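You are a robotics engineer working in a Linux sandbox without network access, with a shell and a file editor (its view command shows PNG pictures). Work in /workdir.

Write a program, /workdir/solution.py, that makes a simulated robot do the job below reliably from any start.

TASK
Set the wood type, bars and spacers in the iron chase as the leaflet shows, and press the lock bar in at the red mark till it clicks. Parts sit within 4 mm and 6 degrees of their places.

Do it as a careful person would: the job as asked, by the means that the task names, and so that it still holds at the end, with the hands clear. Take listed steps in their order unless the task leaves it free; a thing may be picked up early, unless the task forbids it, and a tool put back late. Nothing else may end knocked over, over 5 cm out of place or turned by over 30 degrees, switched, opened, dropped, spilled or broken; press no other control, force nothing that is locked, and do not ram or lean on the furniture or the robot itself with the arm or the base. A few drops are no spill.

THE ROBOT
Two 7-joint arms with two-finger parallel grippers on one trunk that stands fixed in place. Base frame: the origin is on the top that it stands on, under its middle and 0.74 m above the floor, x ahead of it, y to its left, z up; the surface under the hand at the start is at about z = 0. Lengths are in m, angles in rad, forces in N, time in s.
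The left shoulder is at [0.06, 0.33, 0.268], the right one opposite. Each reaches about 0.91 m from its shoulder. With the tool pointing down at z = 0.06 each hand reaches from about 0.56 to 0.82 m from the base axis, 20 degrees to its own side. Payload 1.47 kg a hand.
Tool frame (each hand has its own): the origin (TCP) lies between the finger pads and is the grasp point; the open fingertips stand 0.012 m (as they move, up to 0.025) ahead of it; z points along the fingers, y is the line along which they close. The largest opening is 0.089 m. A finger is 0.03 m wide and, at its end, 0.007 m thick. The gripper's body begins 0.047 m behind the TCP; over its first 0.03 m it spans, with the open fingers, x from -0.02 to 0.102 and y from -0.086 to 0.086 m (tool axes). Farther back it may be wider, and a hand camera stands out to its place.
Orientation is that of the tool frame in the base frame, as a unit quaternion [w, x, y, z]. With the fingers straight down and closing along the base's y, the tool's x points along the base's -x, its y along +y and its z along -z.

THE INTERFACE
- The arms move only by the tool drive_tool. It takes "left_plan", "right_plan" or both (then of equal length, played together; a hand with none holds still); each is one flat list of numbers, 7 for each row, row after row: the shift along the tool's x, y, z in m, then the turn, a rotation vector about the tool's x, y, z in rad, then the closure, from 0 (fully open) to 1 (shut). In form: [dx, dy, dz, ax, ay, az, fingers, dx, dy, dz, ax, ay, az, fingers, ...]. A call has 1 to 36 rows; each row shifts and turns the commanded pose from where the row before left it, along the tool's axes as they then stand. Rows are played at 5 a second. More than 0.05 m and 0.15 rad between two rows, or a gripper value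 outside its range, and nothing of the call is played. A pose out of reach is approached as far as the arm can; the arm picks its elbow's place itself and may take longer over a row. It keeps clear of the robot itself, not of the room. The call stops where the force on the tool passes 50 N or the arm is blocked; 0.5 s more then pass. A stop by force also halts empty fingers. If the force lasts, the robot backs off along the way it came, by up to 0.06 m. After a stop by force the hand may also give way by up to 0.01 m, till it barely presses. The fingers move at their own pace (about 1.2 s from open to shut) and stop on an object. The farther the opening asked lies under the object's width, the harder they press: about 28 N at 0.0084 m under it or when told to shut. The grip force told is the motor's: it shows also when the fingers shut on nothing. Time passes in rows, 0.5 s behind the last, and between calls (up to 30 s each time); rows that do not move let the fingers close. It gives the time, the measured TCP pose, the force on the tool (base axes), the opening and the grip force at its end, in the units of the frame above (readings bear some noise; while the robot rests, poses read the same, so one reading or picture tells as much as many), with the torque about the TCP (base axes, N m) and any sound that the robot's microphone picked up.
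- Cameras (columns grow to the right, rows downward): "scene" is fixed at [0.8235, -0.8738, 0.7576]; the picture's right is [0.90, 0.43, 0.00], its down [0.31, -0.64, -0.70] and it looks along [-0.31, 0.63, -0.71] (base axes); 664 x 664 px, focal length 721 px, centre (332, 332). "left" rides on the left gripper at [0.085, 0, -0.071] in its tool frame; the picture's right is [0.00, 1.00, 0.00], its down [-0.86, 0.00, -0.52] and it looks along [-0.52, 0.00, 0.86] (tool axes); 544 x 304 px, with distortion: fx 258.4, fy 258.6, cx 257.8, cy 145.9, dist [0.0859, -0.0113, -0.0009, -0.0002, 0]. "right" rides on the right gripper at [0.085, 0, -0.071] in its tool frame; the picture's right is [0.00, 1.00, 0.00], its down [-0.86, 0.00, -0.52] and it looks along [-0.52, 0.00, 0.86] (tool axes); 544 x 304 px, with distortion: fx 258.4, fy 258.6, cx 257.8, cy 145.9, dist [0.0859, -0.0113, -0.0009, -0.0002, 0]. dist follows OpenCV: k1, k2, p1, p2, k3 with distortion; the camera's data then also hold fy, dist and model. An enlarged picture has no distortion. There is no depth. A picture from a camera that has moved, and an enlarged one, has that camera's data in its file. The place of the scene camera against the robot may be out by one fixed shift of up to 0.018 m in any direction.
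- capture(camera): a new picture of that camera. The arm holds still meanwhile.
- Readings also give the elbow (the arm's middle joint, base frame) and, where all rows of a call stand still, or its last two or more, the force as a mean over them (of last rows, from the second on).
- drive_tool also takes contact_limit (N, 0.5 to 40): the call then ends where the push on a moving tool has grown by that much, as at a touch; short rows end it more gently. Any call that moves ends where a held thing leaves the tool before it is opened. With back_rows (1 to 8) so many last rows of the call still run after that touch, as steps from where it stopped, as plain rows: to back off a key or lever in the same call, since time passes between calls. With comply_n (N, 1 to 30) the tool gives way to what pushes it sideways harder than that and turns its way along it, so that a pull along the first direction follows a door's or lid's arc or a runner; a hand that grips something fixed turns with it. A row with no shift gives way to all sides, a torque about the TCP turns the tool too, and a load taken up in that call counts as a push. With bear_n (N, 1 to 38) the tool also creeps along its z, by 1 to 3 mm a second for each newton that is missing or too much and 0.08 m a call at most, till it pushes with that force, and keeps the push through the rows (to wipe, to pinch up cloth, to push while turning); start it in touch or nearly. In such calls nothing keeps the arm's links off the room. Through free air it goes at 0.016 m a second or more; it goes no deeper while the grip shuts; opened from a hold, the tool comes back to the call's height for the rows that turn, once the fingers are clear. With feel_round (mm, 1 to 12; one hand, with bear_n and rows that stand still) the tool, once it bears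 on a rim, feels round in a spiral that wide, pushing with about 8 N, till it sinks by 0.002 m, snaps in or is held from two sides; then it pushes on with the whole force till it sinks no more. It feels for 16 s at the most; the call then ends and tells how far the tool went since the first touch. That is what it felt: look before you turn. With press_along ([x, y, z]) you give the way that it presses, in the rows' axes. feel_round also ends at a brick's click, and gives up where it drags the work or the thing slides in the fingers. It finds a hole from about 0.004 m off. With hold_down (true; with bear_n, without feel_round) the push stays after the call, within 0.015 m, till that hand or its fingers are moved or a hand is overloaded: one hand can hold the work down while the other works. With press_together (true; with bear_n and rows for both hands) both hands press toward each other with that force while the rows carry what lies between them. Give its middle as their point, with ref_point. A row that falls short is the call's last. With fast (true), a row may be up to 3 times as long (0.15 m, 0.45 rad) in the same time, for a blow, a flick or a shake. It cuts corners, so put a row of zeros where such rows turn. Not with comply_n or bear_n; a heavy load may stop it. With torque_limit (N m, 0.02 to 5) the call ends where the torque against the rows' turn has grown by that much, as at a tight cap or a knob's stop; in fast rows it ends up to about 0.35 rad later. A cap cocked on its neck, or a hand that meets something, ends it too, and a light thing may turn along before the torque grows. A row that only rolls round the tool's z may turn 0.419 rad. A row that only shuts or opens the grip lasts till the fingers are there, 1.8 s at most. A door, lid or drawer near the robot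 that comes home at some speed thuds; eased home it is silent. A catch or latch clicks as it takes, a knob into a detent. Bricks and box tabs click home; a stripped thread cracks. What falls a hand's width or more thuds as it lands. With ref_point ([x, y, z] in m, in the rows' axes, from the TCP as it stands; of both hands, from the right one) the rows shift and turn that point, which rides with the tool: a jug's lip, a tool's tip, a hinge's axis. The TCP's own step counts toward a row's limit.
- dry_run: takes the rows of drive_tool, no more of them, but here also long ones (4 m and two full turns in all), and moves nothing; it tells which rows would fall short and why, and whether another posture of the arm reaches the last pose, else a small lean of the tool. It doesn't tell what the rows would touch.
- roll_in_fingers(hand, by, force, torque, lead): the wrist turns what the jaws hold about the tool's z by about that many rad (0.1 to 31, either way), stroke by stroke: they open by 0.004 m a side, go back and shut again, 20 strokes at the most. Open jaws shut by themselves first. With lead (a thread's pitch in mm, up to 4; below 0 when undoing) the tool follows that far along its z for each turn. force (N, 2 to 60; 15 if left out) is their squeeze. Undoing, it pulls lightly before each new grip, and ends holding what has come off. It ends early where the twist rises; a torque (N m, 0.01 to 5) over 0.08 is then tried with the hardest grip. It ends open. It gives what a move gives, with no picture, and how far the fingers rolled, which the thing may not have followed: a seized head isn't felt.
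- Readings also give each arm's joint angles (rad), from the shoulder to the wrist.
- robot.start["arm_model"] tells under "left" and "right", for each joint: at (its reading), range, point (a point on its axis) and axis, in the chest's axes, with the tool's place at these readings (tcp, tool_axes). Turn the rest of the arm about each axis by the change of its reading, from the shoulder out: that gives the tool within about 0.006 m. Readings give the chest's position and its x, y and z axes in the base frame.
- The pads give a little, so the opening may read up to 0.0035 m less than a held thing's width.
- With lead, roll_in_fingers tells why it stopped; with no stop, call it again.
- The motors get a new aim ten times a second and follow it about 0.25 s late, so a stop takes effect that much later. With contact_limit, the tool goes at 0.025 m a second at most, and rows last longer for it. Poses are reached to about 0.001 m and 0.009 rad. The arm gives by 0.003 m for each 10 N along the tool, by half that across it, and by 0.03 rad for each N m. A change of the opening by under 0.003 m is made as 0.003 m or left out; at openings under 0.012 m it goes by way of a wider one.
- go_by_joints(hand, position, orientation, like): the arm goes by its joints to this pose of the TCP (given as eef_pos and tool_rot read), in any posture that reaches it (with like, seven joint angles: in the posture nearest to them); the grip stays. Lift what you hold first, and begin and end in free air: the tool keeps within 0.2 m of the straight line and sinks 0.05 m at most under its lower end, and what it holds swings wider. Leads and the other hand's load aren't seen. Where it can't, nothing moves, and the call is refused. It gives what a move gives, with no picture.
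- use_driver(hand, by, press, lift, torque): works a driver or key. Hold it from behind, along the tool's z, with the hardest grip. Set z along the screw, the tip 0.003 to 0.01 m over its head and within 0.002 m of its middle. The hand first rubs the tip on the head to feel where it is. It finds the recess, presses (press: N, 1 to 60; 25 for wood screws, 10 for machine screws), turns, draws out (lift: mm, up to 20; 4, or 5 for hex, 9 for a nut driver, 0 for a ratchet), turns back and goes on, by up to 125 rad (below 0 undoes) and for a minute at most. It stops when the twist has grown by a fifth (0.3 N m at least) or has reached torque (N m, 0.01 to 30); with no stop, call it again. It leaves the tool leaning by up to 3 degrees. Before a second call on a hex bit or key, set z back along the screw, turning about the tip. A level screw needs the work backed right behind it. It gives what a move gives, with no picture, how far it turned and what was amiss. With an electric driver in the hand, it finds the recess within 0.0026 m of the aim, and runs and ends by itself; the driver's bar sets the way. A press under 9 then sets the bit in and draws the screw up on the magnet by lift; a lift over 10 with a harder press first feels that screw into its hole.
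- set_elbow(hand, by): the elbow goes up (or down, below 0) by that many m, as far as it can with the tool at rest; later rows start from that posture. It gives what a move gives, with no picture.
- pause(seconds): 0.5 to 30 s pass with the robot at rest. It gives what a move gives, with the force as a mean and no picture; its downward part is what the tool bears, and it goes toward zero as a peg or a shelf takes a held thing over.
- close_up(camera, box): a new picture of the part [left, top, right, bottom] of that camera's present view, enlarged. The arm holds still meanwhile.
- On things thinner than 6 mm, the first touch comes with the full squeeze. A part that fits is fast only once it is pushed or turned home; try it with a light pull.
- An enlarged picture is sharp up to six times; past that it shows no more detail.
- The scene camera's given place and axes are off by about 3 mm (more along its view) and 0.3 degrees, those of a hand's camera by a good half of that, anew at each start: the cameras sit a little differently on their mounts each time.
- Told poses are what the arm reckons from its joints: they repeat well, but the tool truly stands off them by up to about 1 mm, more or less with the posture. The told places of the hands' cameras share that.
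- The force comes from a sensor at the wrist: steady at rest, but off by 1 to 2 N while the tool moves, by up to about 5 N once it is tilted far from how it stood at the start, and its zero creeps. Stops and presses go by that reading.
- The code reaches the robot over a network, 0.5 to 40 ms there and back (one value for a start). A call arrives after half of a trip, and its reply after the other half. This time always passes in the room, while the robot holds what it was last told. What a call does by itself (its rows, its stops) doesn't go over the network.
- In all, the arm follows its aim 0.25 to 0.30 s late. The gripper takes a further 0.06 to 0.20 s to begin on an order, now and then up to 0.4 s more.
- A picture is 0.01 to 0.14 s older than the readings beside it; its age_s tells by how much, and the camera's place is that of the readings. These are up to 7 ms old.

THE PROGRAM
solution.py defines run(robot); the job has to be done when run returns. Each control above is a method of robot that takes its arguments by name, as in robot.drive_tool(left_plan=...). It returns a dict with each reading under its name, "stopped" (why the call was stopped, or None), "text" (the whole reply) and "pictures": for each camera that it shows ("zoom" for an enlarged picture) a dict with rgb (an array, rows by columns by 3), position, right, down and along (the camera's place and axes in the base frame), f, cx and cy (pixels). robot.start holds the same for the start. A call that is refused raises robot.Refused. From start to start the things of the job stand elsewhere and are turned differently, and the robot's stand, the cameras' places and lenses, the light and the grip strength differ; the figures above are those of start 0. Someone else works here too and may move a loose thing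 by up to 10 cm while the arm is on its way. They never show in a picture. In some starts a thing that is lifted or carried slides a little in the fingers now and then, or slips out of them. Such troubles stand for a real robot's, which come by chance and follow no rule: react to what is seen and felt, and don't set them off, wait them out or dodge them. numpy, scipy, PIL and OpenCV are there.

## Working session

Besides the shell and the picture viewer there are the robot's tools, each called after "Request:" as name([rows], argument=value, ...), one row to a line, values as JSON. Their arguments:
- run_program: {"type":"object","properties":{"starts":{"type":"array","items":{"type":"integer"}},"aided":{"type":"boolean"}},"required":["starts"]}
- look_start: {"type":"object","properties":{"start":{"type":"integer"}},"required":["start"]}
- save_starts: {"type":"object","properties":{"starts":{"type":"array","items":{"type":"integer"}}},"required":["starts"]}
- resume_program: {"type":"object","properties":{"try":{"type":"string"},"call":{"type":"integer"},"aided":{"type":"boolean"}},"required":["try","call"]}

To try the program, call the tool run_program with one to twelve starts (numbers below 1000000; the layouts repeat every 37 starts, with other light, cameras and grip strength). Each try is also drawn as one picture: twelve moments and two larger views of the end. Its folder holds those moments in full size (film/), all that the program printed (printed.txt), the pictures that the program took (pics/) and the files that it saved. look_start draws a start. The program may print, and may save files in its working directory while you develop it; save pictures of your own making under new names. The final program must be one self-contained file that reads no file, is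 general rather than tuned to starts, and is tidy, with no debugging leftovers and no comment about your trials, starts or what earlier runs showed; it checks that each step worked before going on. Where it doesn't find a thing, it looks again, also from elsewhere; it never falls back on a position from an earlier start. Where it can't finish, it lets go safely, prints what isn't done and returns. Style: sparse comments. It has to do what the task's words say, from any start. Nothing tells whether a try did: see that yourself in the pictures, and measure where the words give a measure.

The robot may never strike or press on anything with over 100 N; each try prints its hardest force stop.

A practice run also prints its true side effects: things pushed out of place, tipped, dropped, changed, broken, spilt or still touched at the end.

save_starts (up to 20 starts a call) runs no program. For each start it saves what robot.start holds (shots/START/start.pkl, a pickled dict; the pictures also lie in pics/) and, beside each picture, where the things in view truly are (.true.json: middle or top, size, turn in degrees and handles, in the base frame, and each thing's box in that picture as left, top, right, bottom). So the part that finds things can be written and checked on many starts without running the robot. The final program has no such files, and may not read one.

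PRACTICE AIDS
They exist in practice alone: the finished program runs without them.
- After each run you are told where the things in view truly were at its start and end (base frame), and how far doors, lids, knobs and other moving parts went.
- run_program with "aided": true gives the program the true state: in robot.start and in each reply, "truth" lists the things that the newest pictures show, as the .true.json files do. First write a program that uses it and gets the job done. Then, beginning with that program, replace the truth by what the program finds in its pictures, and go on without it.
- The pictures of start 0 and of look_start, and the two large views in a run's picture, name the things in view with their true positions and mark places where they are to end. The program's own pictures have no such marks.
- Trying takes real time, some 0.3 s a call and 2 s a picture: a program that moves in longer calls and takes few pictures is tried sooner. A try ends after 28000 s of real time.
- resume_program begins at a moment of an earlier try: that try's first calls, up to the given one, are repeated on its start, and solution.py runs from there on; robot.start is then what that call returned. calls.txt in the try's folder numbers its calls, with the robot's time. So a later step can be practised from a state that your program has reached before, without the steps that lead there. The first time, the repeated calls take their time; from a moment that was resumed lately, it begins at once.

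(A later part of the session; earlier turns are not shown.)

```bash
cd /workdir; cat runs/013_start1/log.txt | cut -c1-330
```

```text
      #9 go_by_joints {'hand': 'right'} STOP  [] [0.1, 0.1, 0.0]
      #22 drive_tool {'contact_limit': 3.0} STOP stopped in row 9 touch [] [-0.1, 0.2, 1.1]
#23 floor True
#23 chase [ 555.3 -349.8   14.2] -44.86 eye [-0.6 -1.1 -0.6] [ 0.1 -0.   0. ]
#39 survey 16 lock(262,-131,5 t14 0.70) bar(230,-37,5 t2 0.92) N(319,48,8 t2 0.78) O(296,108,7 t0 0.78) D(228,108,7 t0 0.78) T(160,31,7 t0 0.80) spacer(228,30,3 t0 0.86) spacer(160,108,4 t0 0.85) bar(-223,-109,3 t0 0.83) bar(-230,-37,4 t0 0.82) P(-160,31,7 t0 0.89) S(-203,122,7 t0 0.76) U(-269,109,7 t0 0.84) O(-228,31,7 t3 0.87)
#44 t=84 SLOT 0 bar(230,-38,4 t0 0.88) loose 17 q [-0.   0.6 -0.2  1.5 -0.   0.8  0.6]
   #50 picked open 34.0 width 16.0 read 15.9 lean 0 hold [-0.1  0.  23.7]
   #52 held [ 0.3  0.1 -0. ] [-0.  -0.   0.1] 0.88  free [ 0.3  0.1 -0.5] [-0.  -0.3  0.1] 0.85
   #52 follow True [ 0.1 -0.4  0. ] [-0.   0.   0.1] 0.76 209
   #59 released [  0.  -11.1   0.7] [ 0.  -0.1  0.1]
   #65 pushed [0.  1.6 0. ] [0. 0. 0.] opening 59.9
   #67 follow True [-0.  -0.2 -0. ] [-0.  0. -0.] 0.90 300
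   #67 inspect ba(0.4,0.7,0.1|0.91)
#75 t=134 SLOT 1 spacer(160,108,4 t0 0.85) loose 16 q [ 0.3  0.8 -0.3  1.2  0.1  1.   0.8]
   #81 picked open 63.0 width 45.0 read 44.8 lean 0 hold [-6.5  0.  22.4]
   #83 held [-0.4  0.  -0. ] [-0.  -0.   0.5] 0.87  free [-3.6 -0.  -3. ] [0.  0.7 0.1] 0.94
   #83 follow True [ 0.  -0.1  0. ] [-0.  0. -0.] 0.85 155
   #88 released [ -0.4 -16.1  -0. ] [-0.1 -0.   0.2]
   #94 pushed [-0.4  1.2  0. ] [0. 0. 0.] opening 0.0
   #96 follow True [ 0.4 -0.2 -0. ] [-0.  -0.  -0.1] 0.92 289
   #96 inspect ba(0.3,0.8,0.2|0.94) sp(-0.5,0.9,0.1|0.82)
#100 t=171 SLOT 2 N(318,49,7 t0 0.83) loose 14 q [-0.5  1.1 -0.   0.7  0.5  1.1 -1.2]
   #106 picked open 45.0 width 27.0 read 27.4 lean 30 hold [-6.5  0.  20.3]
      #108 drive_tool {'contact_limit': 3.0} STOP stopped in row 13 touch [] [0.2, 0.1, 1.0]
   #110 released [  48.9 -244.3   -2.3] [  0.    0.1 -45. ]
      #112 go_by_joints {'hand': 'right'} STOP  [] [-0.1, 0.1, 0.6]
#115 t=205 SLOT 2 N(49,-244,-2 t0 0.88) loose 14 q [-0.5 -0.3 -0.   2.7 -0.4  0.7  1.4]
   #121 picked open 63.0 width 45.0 read 44.8 lean 0 hold [-3.5  0.  22.5]
   #123 held [-0.2 -0.6  0. ] [ 0.   0.  -0.2] 0.78  free [-0.2 -0.5  0. ] [-0.   0.2 -0.2] 0.78
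   #123 follow True [-0.2 -0.  -0. ] [-0. -0.  0.] 0.81 160
   #128 released [ -0.5 -11.2   0.2] [-0.3  0.   0.1]
   #134 pushed [-0.5  0.4  0. ] [0. 0. 0.] opening 0.0
   #136 follow True [-0.1 -0.  -0. ] [-0.  -0.  -0.1] 0.92 284
   #136 inspect ba(0.3,0.7,0.3|0.95) sp(-0.6,0.8,0.3|0.97) N(-0.4,0.3,-0.2|0.71)
#140 t=241 SLOT 3 E(-345,92,8 t3 0.86) loose 13 q [ 0.6  0.1  0.4  2.2 -0.2  1.1  2.6]
   #146 picked open 63.0 width 45.0 read 44.8 lean 2 hold [ 5.3  0.  22.7]
   #148 held [-0.4  0.   0. ] [-0.   0.  -0.1] 0.92  free [-0.6  0.1  0.2] [-0.   3.   0.2] 0.99
   #148 follow True [ 0.  -0.1 -0. ] [-0.  -0.  -0.3] 0.79 233
   #153 released [ -0.7 -11.1   1.1] [-0.1 -0.   0.3]
   #159 pushed [-0.7  0.6  0. ] [0. 0. 0.] opening 0.0
   #161 follow True [-0.2  0.1 -0. ] [-0. -0. -0.] 0.88 300
   #161 inspect ba(-0.8,0.8,0.3|0.89) sp(-1.4,1.0,0.3|0.98) N(-1.2,-0.1,0.2|0.83) E(-0.9,0.2,0.3|0.82)
#165 t=280 SLOT 4 P(-160,31,8 t3 0.80) loose 12 q [-0.3  0.3  0.5  2.   0.1  1.1 -2.2]
   #171 picked open 63.0 width 45.0 read 44.8 lean 2 hold [ 3.1  0.  23.5]
   #173 held [ 0.2 -0.1  0. ] [-0.   0.  -0.7] 0.79  free [-2.9 -0.   3.8] [ 0.  -0.1  0.1] 0.92
   #173 follow True [-0.7 -0.1 -0. ] [-0.  -0.   0.1] 0.78 167
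      #176 drive_tool {'contact_limit': 3.0} STOP stopped in row 4 touch [] [1.0, -0.3, 1.5]
   #178 released [  0.3 -11.3   1.2] [ 0.2 -0.2  0. ]
   #184 pushed [0.3 1.5 0. ] [0. 0. 0.] opening 0.0
   #186 follow True [-0.4  0.1 -0. ] [-0.  0.  0.] 0.88 291
   #186 inspect ba(-1.6,0.7,0.2|0.88) sp(-1.2,1.0,-0.1|0.99) N(-1.0,-0.1,0.1|0.85) E(0.2,0.8,-0.2|0.76) P(-0.8,0.8,0.4|0.74)
#190 t=316 SLOT 5 O(-228,32,7 t0 0.74) loose 12 q [-0.3  0.2  0.6  2.1  0.2  1.  -2.1]
   #196 picked open 63.0 width 45.0 read 44.8 lean 0 hold [-3.5  0.  23.1]
   #198 held [-0.2  0.1  0. ] [-0.  -0.  -0.5] 0.69  free [0.2 0.1 0.5] [-0.  -0.2 -0.5] 0.68
   #198 follow True [-0.1 -0.6 -0. ] [-0.   0.   0.2] 0.80 205
   #203 released [ -0.4 -10.4   0.2] [-0.1  0.1  0.1]
   #209 pushed [-0.4  1.2  0. ] [0. 0. 0.] opening 0.0
   #211 follow True [-0.1  0.1 -0. ] [-0.   0.  -0.1] 0.91 285
   #211 inspect ba(0.7,0.4,0.2|0.95) sp(-0.5,0.7,0.1|0.98) N(-0.6,0.2,-0.3|0.60) E(-0.5,0.7,1.8|0.67) P(-0.7,0.5,0.6|0.74) O(0.6,0.0,0.0|0.79)
#219 t=363 SLOT 6 spacer(228,31,4 t0 0.87) loose 13 q [-0.3  0.5  0.   1.7 -0.2  0.7  0.5]
   #225 picked open 63.0 width 45.0 read 44.8 lean 0 hold [-6.4  0.  25.6]
   #227 held [-0.2  0.  -0. ] [0. 0. 0.] 0.92  free [2.3 0.  3.6] [ 0.   3.1 -0.1] 0.87
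   #227 follow True [ 0.2 -0.4 -0. ] [-0.   0.   0.1] 0.75 146
   #233 released [ -0.9 -11.4   3.2] [ 0.  -0.  -0.1]
   #239 pushed [-0.9  0.3  0. ] [0. 0. 0.] opening 0.0
   #241 follow True [ 0.1  0.1 -0. ] [-0.  0. -0.] 0.88 288
   #241 inspect ba(0.5,0.5,0.1|0.95) sp(-0.4,0.8,0.1|0.98) N(-0.4,0.3,0.3|0.60) E(-0.8,0.8,1.7|0.69) P(-0.7,0.8,-0.4|0.73) O(0.2,0.1,-0.0|0.80) sp(-0.5,-0.3,-0.3|0.74)
#245 t=404 SLOT 7 bar(-230,-37,4 t0 0.88) loose 13 q [ 0.2 -0.8  0.4  2.9  0.1  0.9  1.2]
   #251 picked open 34.0 width 16.0 read 15.9 lean 0 hold [-0.7  0.  22.9]
   #253 held [-0. -0. -0.] [ 0.  -0.   0.1] 0.84  free [0.6 0.1 0.1] [ 0.  -1.5  0.1] 0.84
   #253 follow True [-0.3 -0.1 -0. ] [-0.   0.   0.1] 0.88 218
   #260 released [ -0.  -16.5   1.1] [-0.1  0.1  0.3]
   #266 pushed [-0.   0.6 -0. ] [0. 0. 0.] opening 59.9
   #268 follow True [-0.2 -0.1 -0. ] [-0.  0.  0.] 0.89 285
   #268 inspect ba(-1.3,0.6,-0.1|0.88) sp(-1.4,1.1,-0.2|0.97) N(-1.1,0.3,0.1|0.83) E(-0.2,1.2,3.4|0.72) P(-0.0,0.6,1.8|0.54) O(0.1,0.4,-0.5|0.68) sp(0.5,0.0,0.1|1.00) ba(-1.3,0.3,-0.1|0.80)
#272 t=448 SLOT 8 O(296,108,7 t0 0.86) loose 12 q [-0.4  1.   0.2  0.9  0.3  0.8 -0.9]
   #278 picked open 44.8 width 26.8 read 26.6 lean 30 hold [ 6.9  0.  20.1]
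      #280 drive_tool {'contact_limit': 3.0} STOP stopped in row 12 touch [] [0.3, 0.7, 0.8]
   #282 released [  50.6 -244.8   -2.2] [  0.1   0.1 -89.9]
#286 t=480 SLOT 8 O(51,-245,-2 t0 0.82) loose 12 q [-0.7 -0.2 -0.   2.6  0.4  0.8 -1.8]
   #292 picked open 63.0 width 45.0 read 45.1 lean 0 hold [-3.   0.  23.1]
   #294 held [-0.2  0.2  0. ] [-0.  -0.   0.3] 0.74  free [0.8 0.1 1. ] [ 0.  -0.5  0.1] 0.73
   #294 follow True [-0.   0.1 -0. ] [-0.   0.  -0.3] 0.97 127
   #299 released [  0.3 -10.5   0.2] [ 0.3  0.1 -0.6]
   #305 pushed [ 0.3  1.4 -0. ] [0. 0. 0.] opening 0.0
   #307 follow True [ 0.1 -0.  -0. ] [-0. -0. -0.] 0.91 273
   #307 inspect ba(0.3,0.5,0.1|0.93) sp(-0.7,1.0,-0.2|0.97) N(-0.7,0.3,0.9|0.52) E(-0.8,0.8,2.2|0.66) P(-0.3,0.6,0.9|0.73) O(0.1,0.2,-0.1|0.76) sp(0.6,-0.1,0.2|0.94) ba(0.5,0.6,-0.3|0.85) O(-0.1,1.1,-0.1|0.73)
#311 t=516 SLOT 9 I(-269,39,7 t0 0.85) loose 11 q [ 0.2 -0.4  0.6  2.6 -0.1  0.9  1.8]
   #317 picked open 54.0 width 45.0 read 44.8 lean 0 hold [-10.2   0.   22.8]
   #319 held [-0.2  0.   0. ] [ 0.  -0.  -0.3] 0.89  free [ 2.4 -0.   1.9] [ 0.  -1.8 -0.5] 0.95
   #319 follow True [ 0.4  0.2 -0. ] [-0. -0. -0.] 0.96 139
   #324 released [ -0.4 -10.7   0.1] [ 0.1 -0.1 -0.2]
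   #330 pushed [-0.4  1.3 -0. ] [0. 0. 0.] opening 0.0
   #332 follow True [-0.1 -0.1 -0. ] [-0. -0. -0.] 0.92 272
   #332 inspect ba(0.3,0.6,0.1|0.93) sp(-0.7,1.0,-0.1|0.99) N(-0.6,0.4,0.8|0.55) E(-1.2,0.9,0.4|0.71) P(-0.7,0.6,0.5|0.70) O(0.2,0.3,-0.3|0.76) sp(0.7,-0.0,0.2|0.95) ba(0.7,0.6,-0.3|0.86) O(0.3,0.9,-2.2|0.63) I(-0.1,0.6,-0.0|0.83)
#336 t=551 SLOT 10 D(228,107,7 t4 0.84) loose 10 q [-0.   1.   0.   0.8 -0.2  1.2  0.8]
   #342 picked open 63.0 width 45.0 read 44.8 lean 17 hold [ 2.3  0.  15. ]
      #344 drive_tool {'contact_limit': 3.0} STOP stopped in row 12 touch [] [0.1, 0.5, 0.9]
   #346 released [  50.5 -244.7   -1.5] [  -0.2   -0.1 -179.7]
#350 t=582 SLOT 10 D(50,-245,-1 t4 0.91) loose 11 q [-0.7 -0.3 -0.1  2.7 -0.1  0.5  0.1]
   #356 picked open 63.0 width 45.0 read 44.8 lean 3 hold [ 3.8  0.  23.5]
   #358 held [-0.3 -0.  -0. ] [-0.   0.  -0.2] 0.85  free [-1.   0.4  0.5] [0.  2.8 0.1] 0.94
   #358 follow True [ 0.7  0.3 -0. ] [-0.  -0.  -0.2] 0.87 188
   #363 released [  0.2 -10.5   1.1] [-0.1 -0.1 -0.3]
   #369 pushed [ 0.2  1.1 -0. ] [0. 0. 0.] opening 0.0
   #371 follow True [-0.1 -0.  -0. ] [-0. -0.  0.] 0.86 283
   #371 inspect ba(-1.6,0.3,-0.1|0.89) sp(-1.5,1.0,-0.2|0.96) N(-1.4,0.5,-0.2|0.83) E(-1.7,0.9,0.1|0.74) P(0.4,0.5,0.5|0.67) O(-0.3,0.2,-0.9|0.69) sp(-0.1,-0.0,0.3|1.00) ba(-1.3,0.6,-0.4|0.86) O(0.2,1.1,-1.0|0.84) I(0.1,0.8,-0.1|0.78) D(0.3,0.4,-0.6|0.87)
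#375 t=621 SLOT 11 U(-269,109,7 t0 0.81) loose 10 q [-0.   0.5  0.7  1.7 -0.1  1.2 -2.4]
   #381 picked open 63.0 width 45.0 read 45.1 lean 0 hold [-3.7  0.  22.7]
   #383 held [-0.4 -0.5  0. ] [ 0.  -0.   0.1] 0.58  free [ 0.4 -0.4  0.8] [-0.  -0.2 -0.2] 0.59
   #383 follow True [-0.4  0.  -0. ] [-0.  -0.   0.2] 0.85 160
   #388 released [ -1.  -11.6   0.2] [-0.1 -0.3 -0.3]
   #394 pushed [-1.   1.3 -0. ] [0. 0. 0.] opening 0.0
   #396 follow True [-0.1  0.1 -0. ] [-0. -0. -0.] 0.90 272
   #396 inspect ba(0.5,0.6,0.0|0.94) sp(-0.6,1.1,-0.0|0.99) N(-1.0,0.4,-0.1|0.52) E(-1.4,0.9,-0.7|0.65) P(-0.3,0.6,1.0|0.76) O(0.1,0.4,0.1|0.76) sp(0.7,0.2,0.3|0.94) ba(0.5,0.8,-0.1|0.91) O(0.4,0.9,-3.6|0.62) I(-0.2,1.1,2.4|0.51) D(-0.0,0.5,0.3|0.66) U(-0.3,0.1,-0.2|0.76)
#400 t=662 SLOT 12 T(160,31,7 t0 0.84) loose 8 q [-0.1  0.6  0.   1.6 -0.3  0.8  0.9]
   #406 picked open 63.0 width 45.0 read 44.8 lean 0 hold [-4.9  0.  23.6]
   #408 held [-0.1 -0.   0. ] [-0. -0. -0.] 0.90  free [-0.1  0.  -0.1] [ 0.  -0.6 -0.1] 0.90
   #408 follow True [-0.4 -0.  -0. ] [-0.  -0.   0.2] 0.76 131
   #413 released [ -0.3 -10.7   0.3] [-0.1  0.2 -0.2]
      #417 drive_tool {'contact_limit': 4.0} STOP stopped in row 9 touch [] [0.4, 0.6, 1.3]
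   #419 pushed [-0.3 -2.3 -0. ] [0. 0. 0.] opening 0.0
   #421 follow True [-0.3 -0.3 -0. ] [-0. -0. -0.] 0.93 271
   #421 inspect ba(0.7,0.7,0.0|0.94) sp(-0.7,1.1,-0.1|0.99) N(-0.7,0.5,-0.1|0.54) E(-1.4,1.0,-0.3|0.72) P(-0.8,0.8,0.6|0.70) O(0.0,0.5,-0.7|0.75) sp(0.7,0.3,-0.0|0.96) ba(0.4,0.8,-0.1|0.79) O(0.7,0.8,-5.0|0.64) I(-0.1,1.0,4.0|0.53) D(-0.3,0.4,2.2|0.79) U(-0.0,-0.1,0.4|0.64) T(0.5,-2.4,0.3|0.78)
#425 t=697 SLOT 13 S(-203,122,7 t0 0.80) loose 5 q [ 0.1  0.1  0.5  2.2 -0.4  0.7  1.1]
   #431 picked open 63.0 width 45.0 read 44.8 lean 0 hold [ 3.2  0.  24.9]
   #433 held [-0.1 -0.2  0. ] [-0.   0.   0.2] 0.92  free [-1.1 -0.1  1.2] [-0.   0.5  0.3] 0.93
   #433 follow True [-0.4 -0.  -0. ] [-0.  -0.   0.3] 0.96 126
   #439 released [ -1.4 -11.6   1.8] [-0.1 -0.  -0.2]
   #445 pushed [-1.4  0.8 -0. ] [0. 0. 0.] opening 0.0
   #447 follow True [-0.2  0.2 -0. ] [-0. -0. -0.] 0.91 272
   #447 inspect ba(-1.4,0.5,-0.1|0.88) sp(-1.4,1.1,-0.1|0.98) N(-1.1,0.7,0.0|0.85) E(-1.5,1.0,0.2|0.73) P(0.1,0.6,3.2|0.57) O(0.1,0.5,-0.7|0.67) sp(0.4,0.3,-0.2|1.00) ba(-0.9,0.8,-0.3|0.80) O(-0.4,0.9,-0.1|0.88) I(-0.6,0.8,-0.2|0.85) D(-1.0,0.6,-0.0|0.85) U(-0.7,-0.1,0.4|0.63) T(-0.8,-2.6,-0.1|0.74) S(-2.3,0.7,-1.7|0.66)
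#451 t=736 SLOT 14 bar(-223,-109,4 t0 0.91) loose 4 q [-0.6 -0.9  0.5  2.9  0.6  1.3 -2.4]
   #457 picked open 34.0 width 16.0 read 15.9 lean 0 hold [ 0.7  0.  27.6]
   #459 held [ 0.5  0.1 -0. ] [-0.  -0.   0.1] 0.86  free [ 2.9 -0.8 10.3] [ 0.  -7.1 -0.6] 0.84
   #459 follow True [-0.8  0.5 -0. ] [-0. -0. -0.] 0.87 133
   #466 released [  0.1 -10.9   4.7] [-0.2 -0.1  0. ]
   #472 pushed [ 0.1  1.1 -0. ] [0. 0. 0.] opening 32.9
      #474 go_by_joints {'hand': 'right'} STOP  [] [0.4, 0.5, 1.0]
   #475 follow True [-0.1  0.1 -0. ] [-0. -0.  0.] 0.90 267
   #475 inspect ba(0.4,0.6,0.0|0.95) sp(-0.8,1.1,-0.1|1.00) N(-0.9,1.0,0.2|0.55) E(-1.2,1.1,-0.4|0.67) P(-0.4,1.0,1.6|0.76) O(0.0,1.0,-0.1|0.76) sp(0.6,0.9,0.4|0.92) ba(0.5,1.4,-0.0|0.96) O(-0.6,1.9,1.5|0.65) I(-1.3,1.3,-0.4|0.52) D(-0.8,1.3,3.6|0.64) U(-0.4,1.6,1.7|0.62) T(-1.1,1.2,-0.2|0.78) S(-1.1,1.4,-0.6|0.84) ba(0.4,1.9,-0
#479 t=779 SLOT 15 lock(262,-132,4 t12 0.85) loose 3 q [-0.3  0.4 -0.2  1.8 -0.1  0.7  0.8]
   #485 picked open 30.0 width 12.0 read 11.8 lean 12 hold [ 0.1  0.  30.1]
   #487 held [-0.   0.1 -0. ] [-0.  -0.  -0.1] 0.79  free [-0.1  0.1 -0.3] [-0.   0.2 -0.1] 0.79
   #487 follow True [-0.4  0.4 -0.1] [-0.  -0.  -0.1] 0.81 114
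      #494 drive_tool {'contact_limit': 4.0} STOP stopped in row 5 touch [] [3.2, -1.9, -1.3]
   #496 released [-0.1 -0.3  5. ] [-0.1 -0.4  0. ]
   #498 follow True [-0.  -0.1 -0.1] [-0. -0. -0.] 0.90 227
   #498 inspect ba(0.3,0.6,0.1|0.94) sp(-0.7,1.1,-0.1|1.00) N(-0.7,1.1,0.5|0.54) E(-1.3,1.2,-0.5|0.70) P(-0.8,1.0,0.7|0.68) O(-0.1,1.2,-0.2|0.76) sp(0.6,1.0,0.2|0.96) ba(0.5,1.4,-0.0|0.95) O(-0.5,1.8,3.1|0.63) I(-1.5,2.1,0.5|0.54) D(-0.8,1.3,3.5|0.63) U(-0.4,1.8,1.5|0.70) T(-1.0,1.6,0.8|0.80) S(-1.0,1.6,-0.2|0.84) ba(1.4,0.2,0.1
      #501 drive_tool {'contact_limit': 5} STOP stopped in row 19 touch [] [0.3, 0.4, 1.5]
      #502 drive_tool {'contact_limit': 15} STOP stopped in row 10 touch [] [-0.4, 0.5, 2.4]
      #503 drive_tool {'contact_limit': 25} STOP stopped in row 14 touch [] [-0.5, 0.8, 2.7]
      #504 drive_tool {'contact_limit': 35} STOP  ['heard: snap'] [-9.5, 3.9, 26.5]
   #508 follow True [ 0.1  0.1 -0.1] [-0. -0. -0.] 0.91 223
   #508 inspect ba(0.3,0.7,0.1|0.96) sp(-0.9,1.1,-0.1|1.00) N(-0.4,1.1,1.2|0.55) E(-1.1,1.2,0.8|0.71) P(-0.8,1.2,0.0|0.68) O(-0.0,1.3,-0.1|0.76) sp(0.6,1.0,0.1|0.95) ba(0.4,1.5,0.1|0.96) O(-0.2,1.9,4.6|0.65) I(-1.6,1.9,0.5|0.54) D(-0.9,1.4,3.6|0.64) U(-0.6,1.9,1.9|0.65) T(-1.1,1.7,1.0|0.81) S(-1.1,1.6,-0.3|0.83) ba(1.6,0.5,0.1|0
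real 764 s
```

View /workdir/runs/013_start1/film.png

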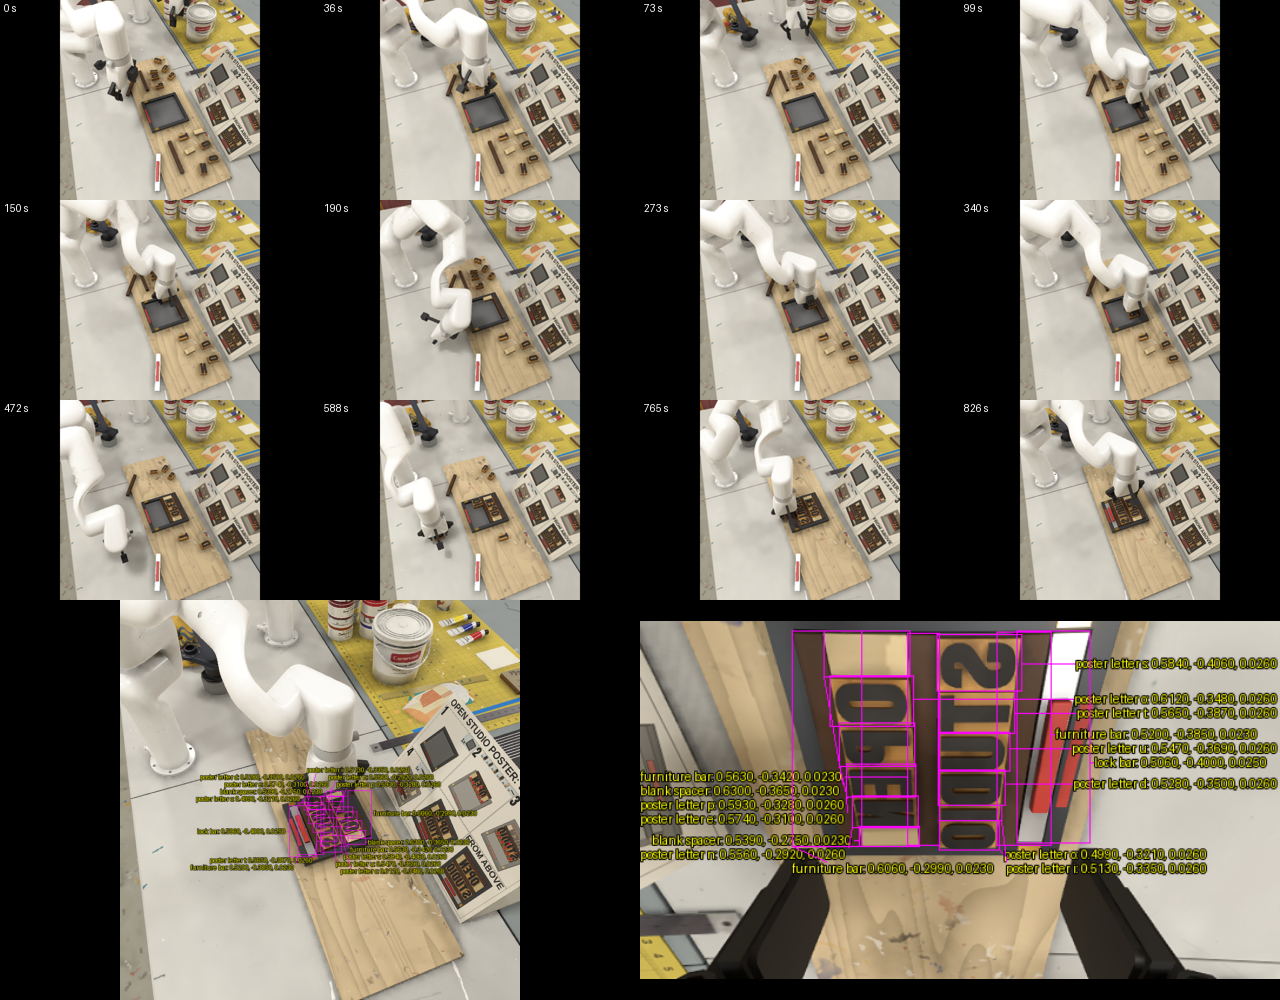

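```bash
cd /workdir; ls; ls runs | tail -5; wc -l src/*.py; cat src/80_job.py
```

```text
__pycache__
dev
pics
runs
shots
solution.py
src
start0
stats.py
010_start0
011_start0
012_start0
013_start0
013_start1
  112 src/10_geometry.py
  167 src/20_arm.py
   88 src/30_picture.py
  128 src/40_fit.py
   88 src/45_things.py
  202 src/50_find.py
  185 src/60_bench.py
   62 src/70_grips.py
  370 src/80_job.py
 1402 total

# ---------------------------------------------------------------- the job

FORME = (["bar"], ["spacer", *"NEPO", "spacer"], ["bar"], [*"OIDUTS"], ["bar"], ["lock"])
GAP = 0.4 * MM
BOARD_PLACES = [(x, 0.015) for x in (0.32, 0.17, -0.17, -0.32)]
OUTER_PLACES = [(0, 0), (0.3, -0.17), (0.1, -0.2), (-0.1, -0.2), (-0.27, -0.13), (-0.45, 0.03), (-0.3, 0.17), (0.43, 0)]
STAGES = [(x, y) for y in (-0.185, -0.245) for x in (0.15, 0.05, 0.25, -0.05)]


class Slot:
    """A part's place in the chase's frame."""

    def __init__(self, kind, x, y, last):
        self.kind, self.last, self.T = kind, last, pose([x, y, kind.half[2]])

    @property
    def solids(self):
        return moved(self.T, self.kind.solids)


def lay_out():
    slots, back = [], HALF_DEPTH - MM
    for row in FORME:
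        kinds = [KINDS[name] for name in row]
        left = -(sum(kind.size[0] + GAP for kind in kinds) - GAP) / 2
        for i, kind in enumerate(kinds):
            slots.append(Slot(kind, left + kind.half[0], back - kind.half[1], i == len(kinds) - 1))
            left += kind.size[0] + GAP
        back -= kinds[0].size[1] + GAP
    return slots


SLOTS = lay_out()


def letting_go(slot, grip_pose, width):
    """How high over the floor and how far short of its place a part has to be let go, for the fingers' sake."""
    solids = [FLOOR, *WALLS] + solids_of(SLOTS[:SLOTS.index(slot)])
    hand = moved(slot.T @ grip_pose, finger_boxes(width) + finger_boxes(width + 4 * MM))
    room = slot.T[1, 3] - slot.kind.half[1] + HALF_DEPTH - FINGER_THIN - 3 * MM
    shorts = [short for short in np.arange(11, 20, 2) * MM if short < room] or [0]
    for drop, short in product(np.arange(0.5, 5.6, 0.5) * MM, shorts):
        if clearance(moved(pose([MM, -short, drop]), hand), solids) > 0.9 * MM:
            return drop, short
    return None


@lru_cache(None)
def grip_depth(slot):
    """The deepest grip with which the part can be put on the floor, else a shallow one."""
    for depth in np.array([12, 10, 9, 8, 7]) * MM:
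        grip = setting_grip(slot.kind, depth, 1)
        plan = letting_go(slot, grip.T, grip.width)
        if plan and plan[0] < 1.1 * MM and depth < slot.kind.half[2] + 2 * MM:
            return depth
    return 6 * MM


class Job:
    def __init__(self, robot):
        self.robot, self.bench = robot, Bench(robot)
        self.arm, self.locked = self.bench.arm, False

    def park_other_hand(self):
        other = Arm(self.robot, "left")
        high = shifted(other.aim, (0.42 - other.aim[2, 3]) * UP)
        other.line(high, high, pose(np.r_[other.shoulder[:2] + (0.27, 0.03), 0.42], high[:3, :3]))

    # ------------------------------------------------------------ taking

    def seek(self, slot):
        """A part for the slot, seen just now, with the pictures that show it."""
        bench, rounds = self.bench, [BOARD_PLACES, OUTER_PLACES]
        for _ in range(8):
            known = [part for part in bench.loose if part.kind is slot.kind]
            if not known:
                if not rounds:
                    break
                bench.survey(rounds.pop(0))
                continue
            old = max(known, key=lambda part: min(part.score, 0.7) + 0.05 * bool(self.direct(part, slot))
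                      - 0.05 * np.linalg.norm(part.place - bench.chase[:3, 3]))
            pictures = bench.look(old.place, heading_of(old.T))
            if old in bench.loose:
                bench.loose.remove(old)
            for part in bench.loose:
                if part.kind is slot.kind and np.linalg.norm(part.place - old.place) < 0.02:
                    return part, pictures
        raise Trouble(f"no {slot.kind.name} was found")

    def direct(self, part, slot):
        """A grip with which the part can go straight into the slot: (turned part, grip, opening) or None."""
        bench, options = self.bench, []
        if tilt_of(part.T) > 35 * DEG:
            return None
        for flip, side in product((np.eye(4), HALF_TURN)[:1 + part.kind.two_way], (1, -1)):
            grip = setting_grip(part.kind, grip_depth(slot), side)
            if self.arm.posture(bench.chase @ slot.T @ grip.T) is None:
                continue
            aligned, grip.T = grip.T, flip @ grip.T
            opening = best_opening(bench, part, grip)
            if opening:
                spin = abs(wrap(heading_of(part.T @ grip.T) - heading_of(self.arm.aim)))
                options.append((opening / MM - spin + side, flip, aligned, grip, opening))
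        if not options:
            return None
        _, flip, aligned, grip, opening = max(options, key=lambda option: option[0])
        return flip, grip, opening

    def pick(self, part, grip, opening, pictures):
        bench, arm, kind = self.bench, self.arm, part.kind
        arm.asked = opening
        bench.travel(backed(part.T @ grip.T, HOVER))
        picture = bench.shoot(corners_of(part.solids, 12 * MM))
        others = near(part.place, bench.solids(but=part), 0.11)
        flat = np.abs(part.T[2, :3]).max() > 0.99999
        T = fit(kind.shape, part.T, [picture] + pictures * (not flat), (2.5, 2, 1.5, 1, 1), others, FLAT if flat else FREE)
        if judge(kind, T, [picture], others) < 0.4 or apart(T, part.T)[0] > 6 * MM:
            raise Trouble(f"the {kind.name} is no longer where it was")
        part.T, tool = T, T @ grip.T
        arm.line(backed(tool, 0.75 * HOVER))
        if arm.creep(tool):
            arm.line(backed(tool, HOVER), step=0.01)
            raise Trouble(f"the fingers met something at the {kind.name}")
        before = arm.measured
        arm.fingers(grip.width - 12 * MM)
        if not -4 * MM < arm.opening - grip.width < 2 * MM:
            arm.fingers(opening)
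            arm.line(backed(tool, HOVER), step=0.01)
            raise Trouble(f"the fingers missed the {kind.name}")
        bench.loose.remove(part)
        bench.held = Part(kind, inverse(grip.T))
        bench.held.T[[0, 2], 3] = (inverse(before) @ T)[[0, 2], 3]
        self.width = grip.width
        arm.line(shifted(tool, 8 * MM * UP), shifted(backed(tool, 0.01), 0.02 * UP), step=0.008)
        self.check_hold()

    def check_hold(self):
        if abs(self.arm.opening - self.width) > 4.5 * MM:
            raise Trouble(f"the {self.bench.held.kind.name} slipped from the fingers")

    def see_held(self):
        """Measures anew how the part sits in the fingers."""
        bench, held = self.bench, self.bench.held
        self.check_hold()
        picture = bench.shoot()
        tool = picture.tool
        kept = np.kron(np.eye(2), tool[:3, :3].T)[2:5]
        T = fit(held.kind.shape, tool @ held.T, [picture], (2, 1.5, 1, 0.8, 0.6, 0.6), held=kept)
        held.score = judge(held.kind, T, [picture])
        held.T = inverse(tool) @ T
        return picture

    def release(self):
        """Opens a little and draws the hand back; returns the part as it was let go."""
        bench, arm = self.bench, self.arm
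        part = Part(bench.held.kind, arm.measured @ bench.held.T)
        arm.fingers(self.width + 4 * MM)
        bench.held = None
        arm.line(backed(arm.aim, 0.025), step=0.008)
        return part

    # ------------------------------------------------------------ taking anew

    def stage_for(self, kind, grip, width, up):
        """A pose on the free table for a part held so, with this axis of it upward."""
        bench = self.bench
        solids = bench.solids()
        things = [solid for solid in solids if solid[1][0] < 0.5]
        axis = np.cross(up, UP)
        lying = turn((unit(axis) if axis.any() else X_AXIS) * np.arccos(up[2]))
        spins = (0, 180) if kind.long else (0, 180, 90, -90, 45, -45, 135, -135)
        options = []
        for (x, y), spin in product(STAGES, spins):
            T = bench.chase @ pose([x, y, np.abs(up) @ kind.half - 14 * MM], turn(spin * DEG * UP) @ lying)
            tool = T @ grip
            q = self.arm.posture(tool)
            if (q is not None and clearance(moved(T, kind.solids), things) > 0.035
                    and clearance(moved(tool, hand_boxes(width + 4 * MM)), solids) > MM):
                options.append((abs(q[4]) + 3 * max(0, 0.6 - q[5]) + 0.3 * abs(q[6]) + abs(q[3] - 2), T))
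        return min(options, key=lambda option: option[0])[1] if options else None

    def move_aside(self, part, pictures):
        """Carries a part to the free table, turning it nearer to upright if it is not."""
        options = []
        for cost, grip in rough_grips(part):
            ups = [up for up in np.r_[np.eye(3), -np.eye(3)] if abs(up @ grip.T[:3, 1]) < 0.1 and -up @ grip.T[:3, 2] > 0.55]
            options += [(cost - 6 * up[2] - 2 * np.log(-up @ grip.T[:3, 2]), grip, up) for up in ups]
        for _, grip, up in sorted(options, key=lambda option: option[0]):
            opening = best_opening(self.bench, part, grip)
            stage = self.stage_for(part.kind, grip.T, grip.width, up) if opening else None
            if stage is not None:
                self.pick(part, grip, opening, pictures)
                self.put_down(stage)
                return True
        return False

    def put_down(self, stage):
        bench, arm = self.bench, self.arm
        tool = stage @ inverse(bench.held.T)
        bench.travel(shifted(tool, 0.02 * UP))
        self.check_hold()
        arm.creep(shifted(tool, -4 * MM * UP), 2 * MM, 3.0)
        self.check_hold()
        bench.loose.append(Part(self.release().kind, stage))

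    # ------------------------------------------------------------ setting

    def lower(self, slot):
        """Brings the held part down into the chase, against the part or wall on its left, and lets it go."""
        bench, arm, kind = self.bench, self.arm, slot.kind

        def tool(x, y, z, pitch=0.0):
            return bench.chase @ shifted(slot.T, [x, y, z]) @ pose(rotation=-pitch * Y_AXIS) @ inverse(bench.held.T)

        def offset():
            return apply(inverse(bench.chase @ slot.T) @ arm.measured, bench.held.place)

        def slide(x, y, z, pitch=0.0):
            goal = tool(x, y, z, pitch)
            way = unit(bench.chase[:3, :3].T @ (goal[:3, 3] - arm.aim[:3, 3]))
            return (offset() - 0.3 * MM * way)[:2] if arm.creep(goal, MM, 3.0) else (x, y)

        def sink(x, y, z, pitch=0.0):
            touched = arm.creep(tool(x, y, z, pitch), 2 * MM)
            self.check_hold()
            if touched and offset()[2] > max(z + 1.5 * MM, 2.5 * MM) and not (kind.name == "lock" and offset()[2] < 9 * MM):
                raise Trouble(f"the {kind.name} met something in the chase")

        bench.travel(tool(3 * MM, -13 * MM * (kind.name != "lock"), 0.03))
        picture = self.see_held()
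        if not bench.follow_chase([picture], moved(picture.tool, bench.held.solids)):
            raise Trouble("the chase is no longer where it was")
        plan = letting_go(slot, inverse(bench.held.T), self.width)
        if bench.held.score < 0.4 or plan is None:
            raise Trouble(f"the {kind.name} has slid in the fingers")
        drop, short = plan
        x, y, over_rim = 3 * MM, -short if short else -2.5 * MM, RIM + 1.5 * MM
        arm.line(tool(x, y, 0.026))
        if kind.long:
            x, pitch = 2 * MM, 2.5 * DEG
            if not short:
                sink(x, y, over_rim)
                x, y = slide(x, 0.6 * MM, over_rim)
            sink(x, y, RIM + 0.5 * MM, pitch)
            x, _ = slide(-0.6 * MM, y, RIM + 0.5 * MM, pitch)
            sink(x, y, RIM - 2.5 * MM)
            sink(x, y, drop)
        elif slot.last:
            sink(x, y, over_rim)
            x, _ = slide(-MM, y, over_rim)
            sink(x, y, drop)
        else:
            sink(x, y, drop)
            slide(-0.6 * MM, y, drop)
        part = self.release()
        part.T = pose(np.r_[part.place[:2], bench.chase[2, 3] + kind.half[2]], heading_of(part.T) * UP)
        bench.set[slot] = part

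    def push(self, slot):
        """Pushes a part home toward the back of the chase with the fingers."""
        bench, arm, part = self.bench, self.arm, self.bench.set[slot]
        local = inverse(bench.chase) @ part.T
        back, height = local[1, 3] - part.kind.half[1], part.kind.size[2]
        way = slot.T[1, 3] + MM - local[1, 3]
        others = moved(inverse(bench.chase), bench.solids(but=part))
        heading = heading_of(inverse(bench.chase) @ arm.aim)
        high = height - FINGER_STEP + MM
        # (turn of the tool, opening, height of the tips): with the fingers' flat, with their edges, with one finger
        styles = [(0, 0, high), (90, 0, 5.5 * MM), (0, 0.033, high)]
        if part.kind.long:
            styles[0] = (90, 0.06, 4 * MM)
        for (spin, opening, tips), aside, flip in product(styles, np.array([0, 3, -3, 6, -6, 9, -9]) * MM, (0, np.pi)):
            angle = np.round(heading / np.pi) * np.pi + spin * DEG + flip
            face = FINGER_HALF_WIDTH if spin else opening / 2 + FINGER_THIN
            touch = pose([local[0, 3] + aside, back - face, tips + tip_ahead(opening)], pointing_down(angle))
            start, end = shifted(touch, -1.8 * MM * Y_AXIS), shifted(touch, way * Y_AXIS)
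            fingers = [solid for T in (start, shifted(end, -3.5 * MM * Y_AXIS)) for solid in moved(T, hand_boxes(opening))]
            if clearance(fingers, others) > 0.9 * MM and arm.posture(bench.chase @ start) is not None:
                break
        else:
            raise Trouble(f"there is no room to push the {part.kind.name}")
        arm.fingers(opening)
        bench.travel(bench.chase @ shifted(start, (0.031 - tips) * UP))
        stuck = arm.creep(bench.chase @ start)
        if not stuck:
            arm.creep(bench.chase @ end, 1.5 * MM)
            reached = apply(inverse(bench.chase @ touch), arm.measured[:3, 3]) @ touch[1, :3]
            part.T = bench.chase @ pose(local[:3, 3] + max(reached, 0) * Y_AXIS)
            arm.line(shifted(arm.aim, -2 * MM * bench.chase[:3, 1]))
        arm.line(shifted(arm.aim, 0.03 * UP), step=0.01)

    def inspect(self):
        """Measures the set parts; those that are not seated count as loose again."""
        bench = self.bench
        heading = heading_of(bench.chase)
        heading += np.pi * (abs(wrap(heading - heading_of(self.arm.aim))) > np.pi / 2)
        pictures = bench.views(bench.viewpoints(apply(bench.chase, RIM * UP), 0.21, heading),
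                               corners_of(moved(bench.chase, [CHASE_BODY]), 5 * MM))
        if not bench.follow_chase(pictures):
            raise Trouble("the chase is no longer where it was")
        for slot, part in list(bench.set.items()):
            others = near(part.place, bench.solids(but=part), 0.11)
            part.T = fit(part.kind.shape, part.T, pictures, (2, 1.5, 1, 0.8, 0.8), others, FLAT)
            part.score = judge(part.kind, part.T, pictures, others)

    def fill(self, slot):
        part, pictures = self.seek(slot)
        way = self.direct(part, slot)
        if way is None:
            if not self.move_aside(part, pictures):
                raise Trouble(f"the {part.kind.name} cannot be taken")
            return
        flip, grip, opening = way
        part.T, grip.T = part.T @ flip, flip @ grip.T
        self.pick(part, grip, opening, pictures)
        self.lower(slot)
        if slot.kind.name != "lock":
            self.push(slot)
        self.inspect()

    def press(self):
        bench, arm, part = self.bench, self.arm, self.bench.set[SLOTS[-1]]
        top = pose(part.place + (part.kind.half[2] + tip_ahead(0)) * UP, pointing_down(heading_of(bench.chase)))
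        arm.fingers(0)
        bench.travel(shifted(top, 0.016 * UP))
        for limit in (5, 15, 25, 35):
            arm.creep(shifted(top, -0.012 * UP), MM, limit)
        arm.line(shifted(top, 0.04 * UP), step=0.01)
        self.locked = True
        self.inspect()

    def run(self):
        self.park_other_hand()
        self.bench.find_chase()
        self.bench.survey(BOARD_PLACES)
        self.work()

    def recover(self):
        """Gets the hand free and empty after a step that went wrong, and looks at what came of it."""
        bench, arm, held = self.bench, self.arm, self.bench.held
        where = arm.measured[:3, 3]
        arm.line(shifted(arm.aim, 0.03 * UP), step=0.01)
        if held and abs(arm.opening - self.width) < 4.5 * MM:
            axis = np.abs((arm.aim @ held.T)[2, :3]).argmax()
            up = np.eye(3)[axis] * np.sign((arm.aim @ held.T)[2, axis])
            self.put_down(self.stage_for(held.kind, inverse(held.T), self.width, up))
        else:
            bench.held = None
            bench.look(np.r_[where[:2], bench.chase[2, 3]], heading_of(arm.aim), 0.27)

    def work(self):
        failures = 0
        while not self.locked:
            slot = next((slot for slot in SLOTS if slot not in self.bench.set), None)
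            try:
                self.fill(slot) if slot else self.press()
            except Trouble:
                failures += 1
                if failures > 6:
                    raise
                self.recover()


def run(robot):
    try:
        Job(robot).run()
    except Trouble as trouble:
        print(f"Not done: {trouble}.")
```

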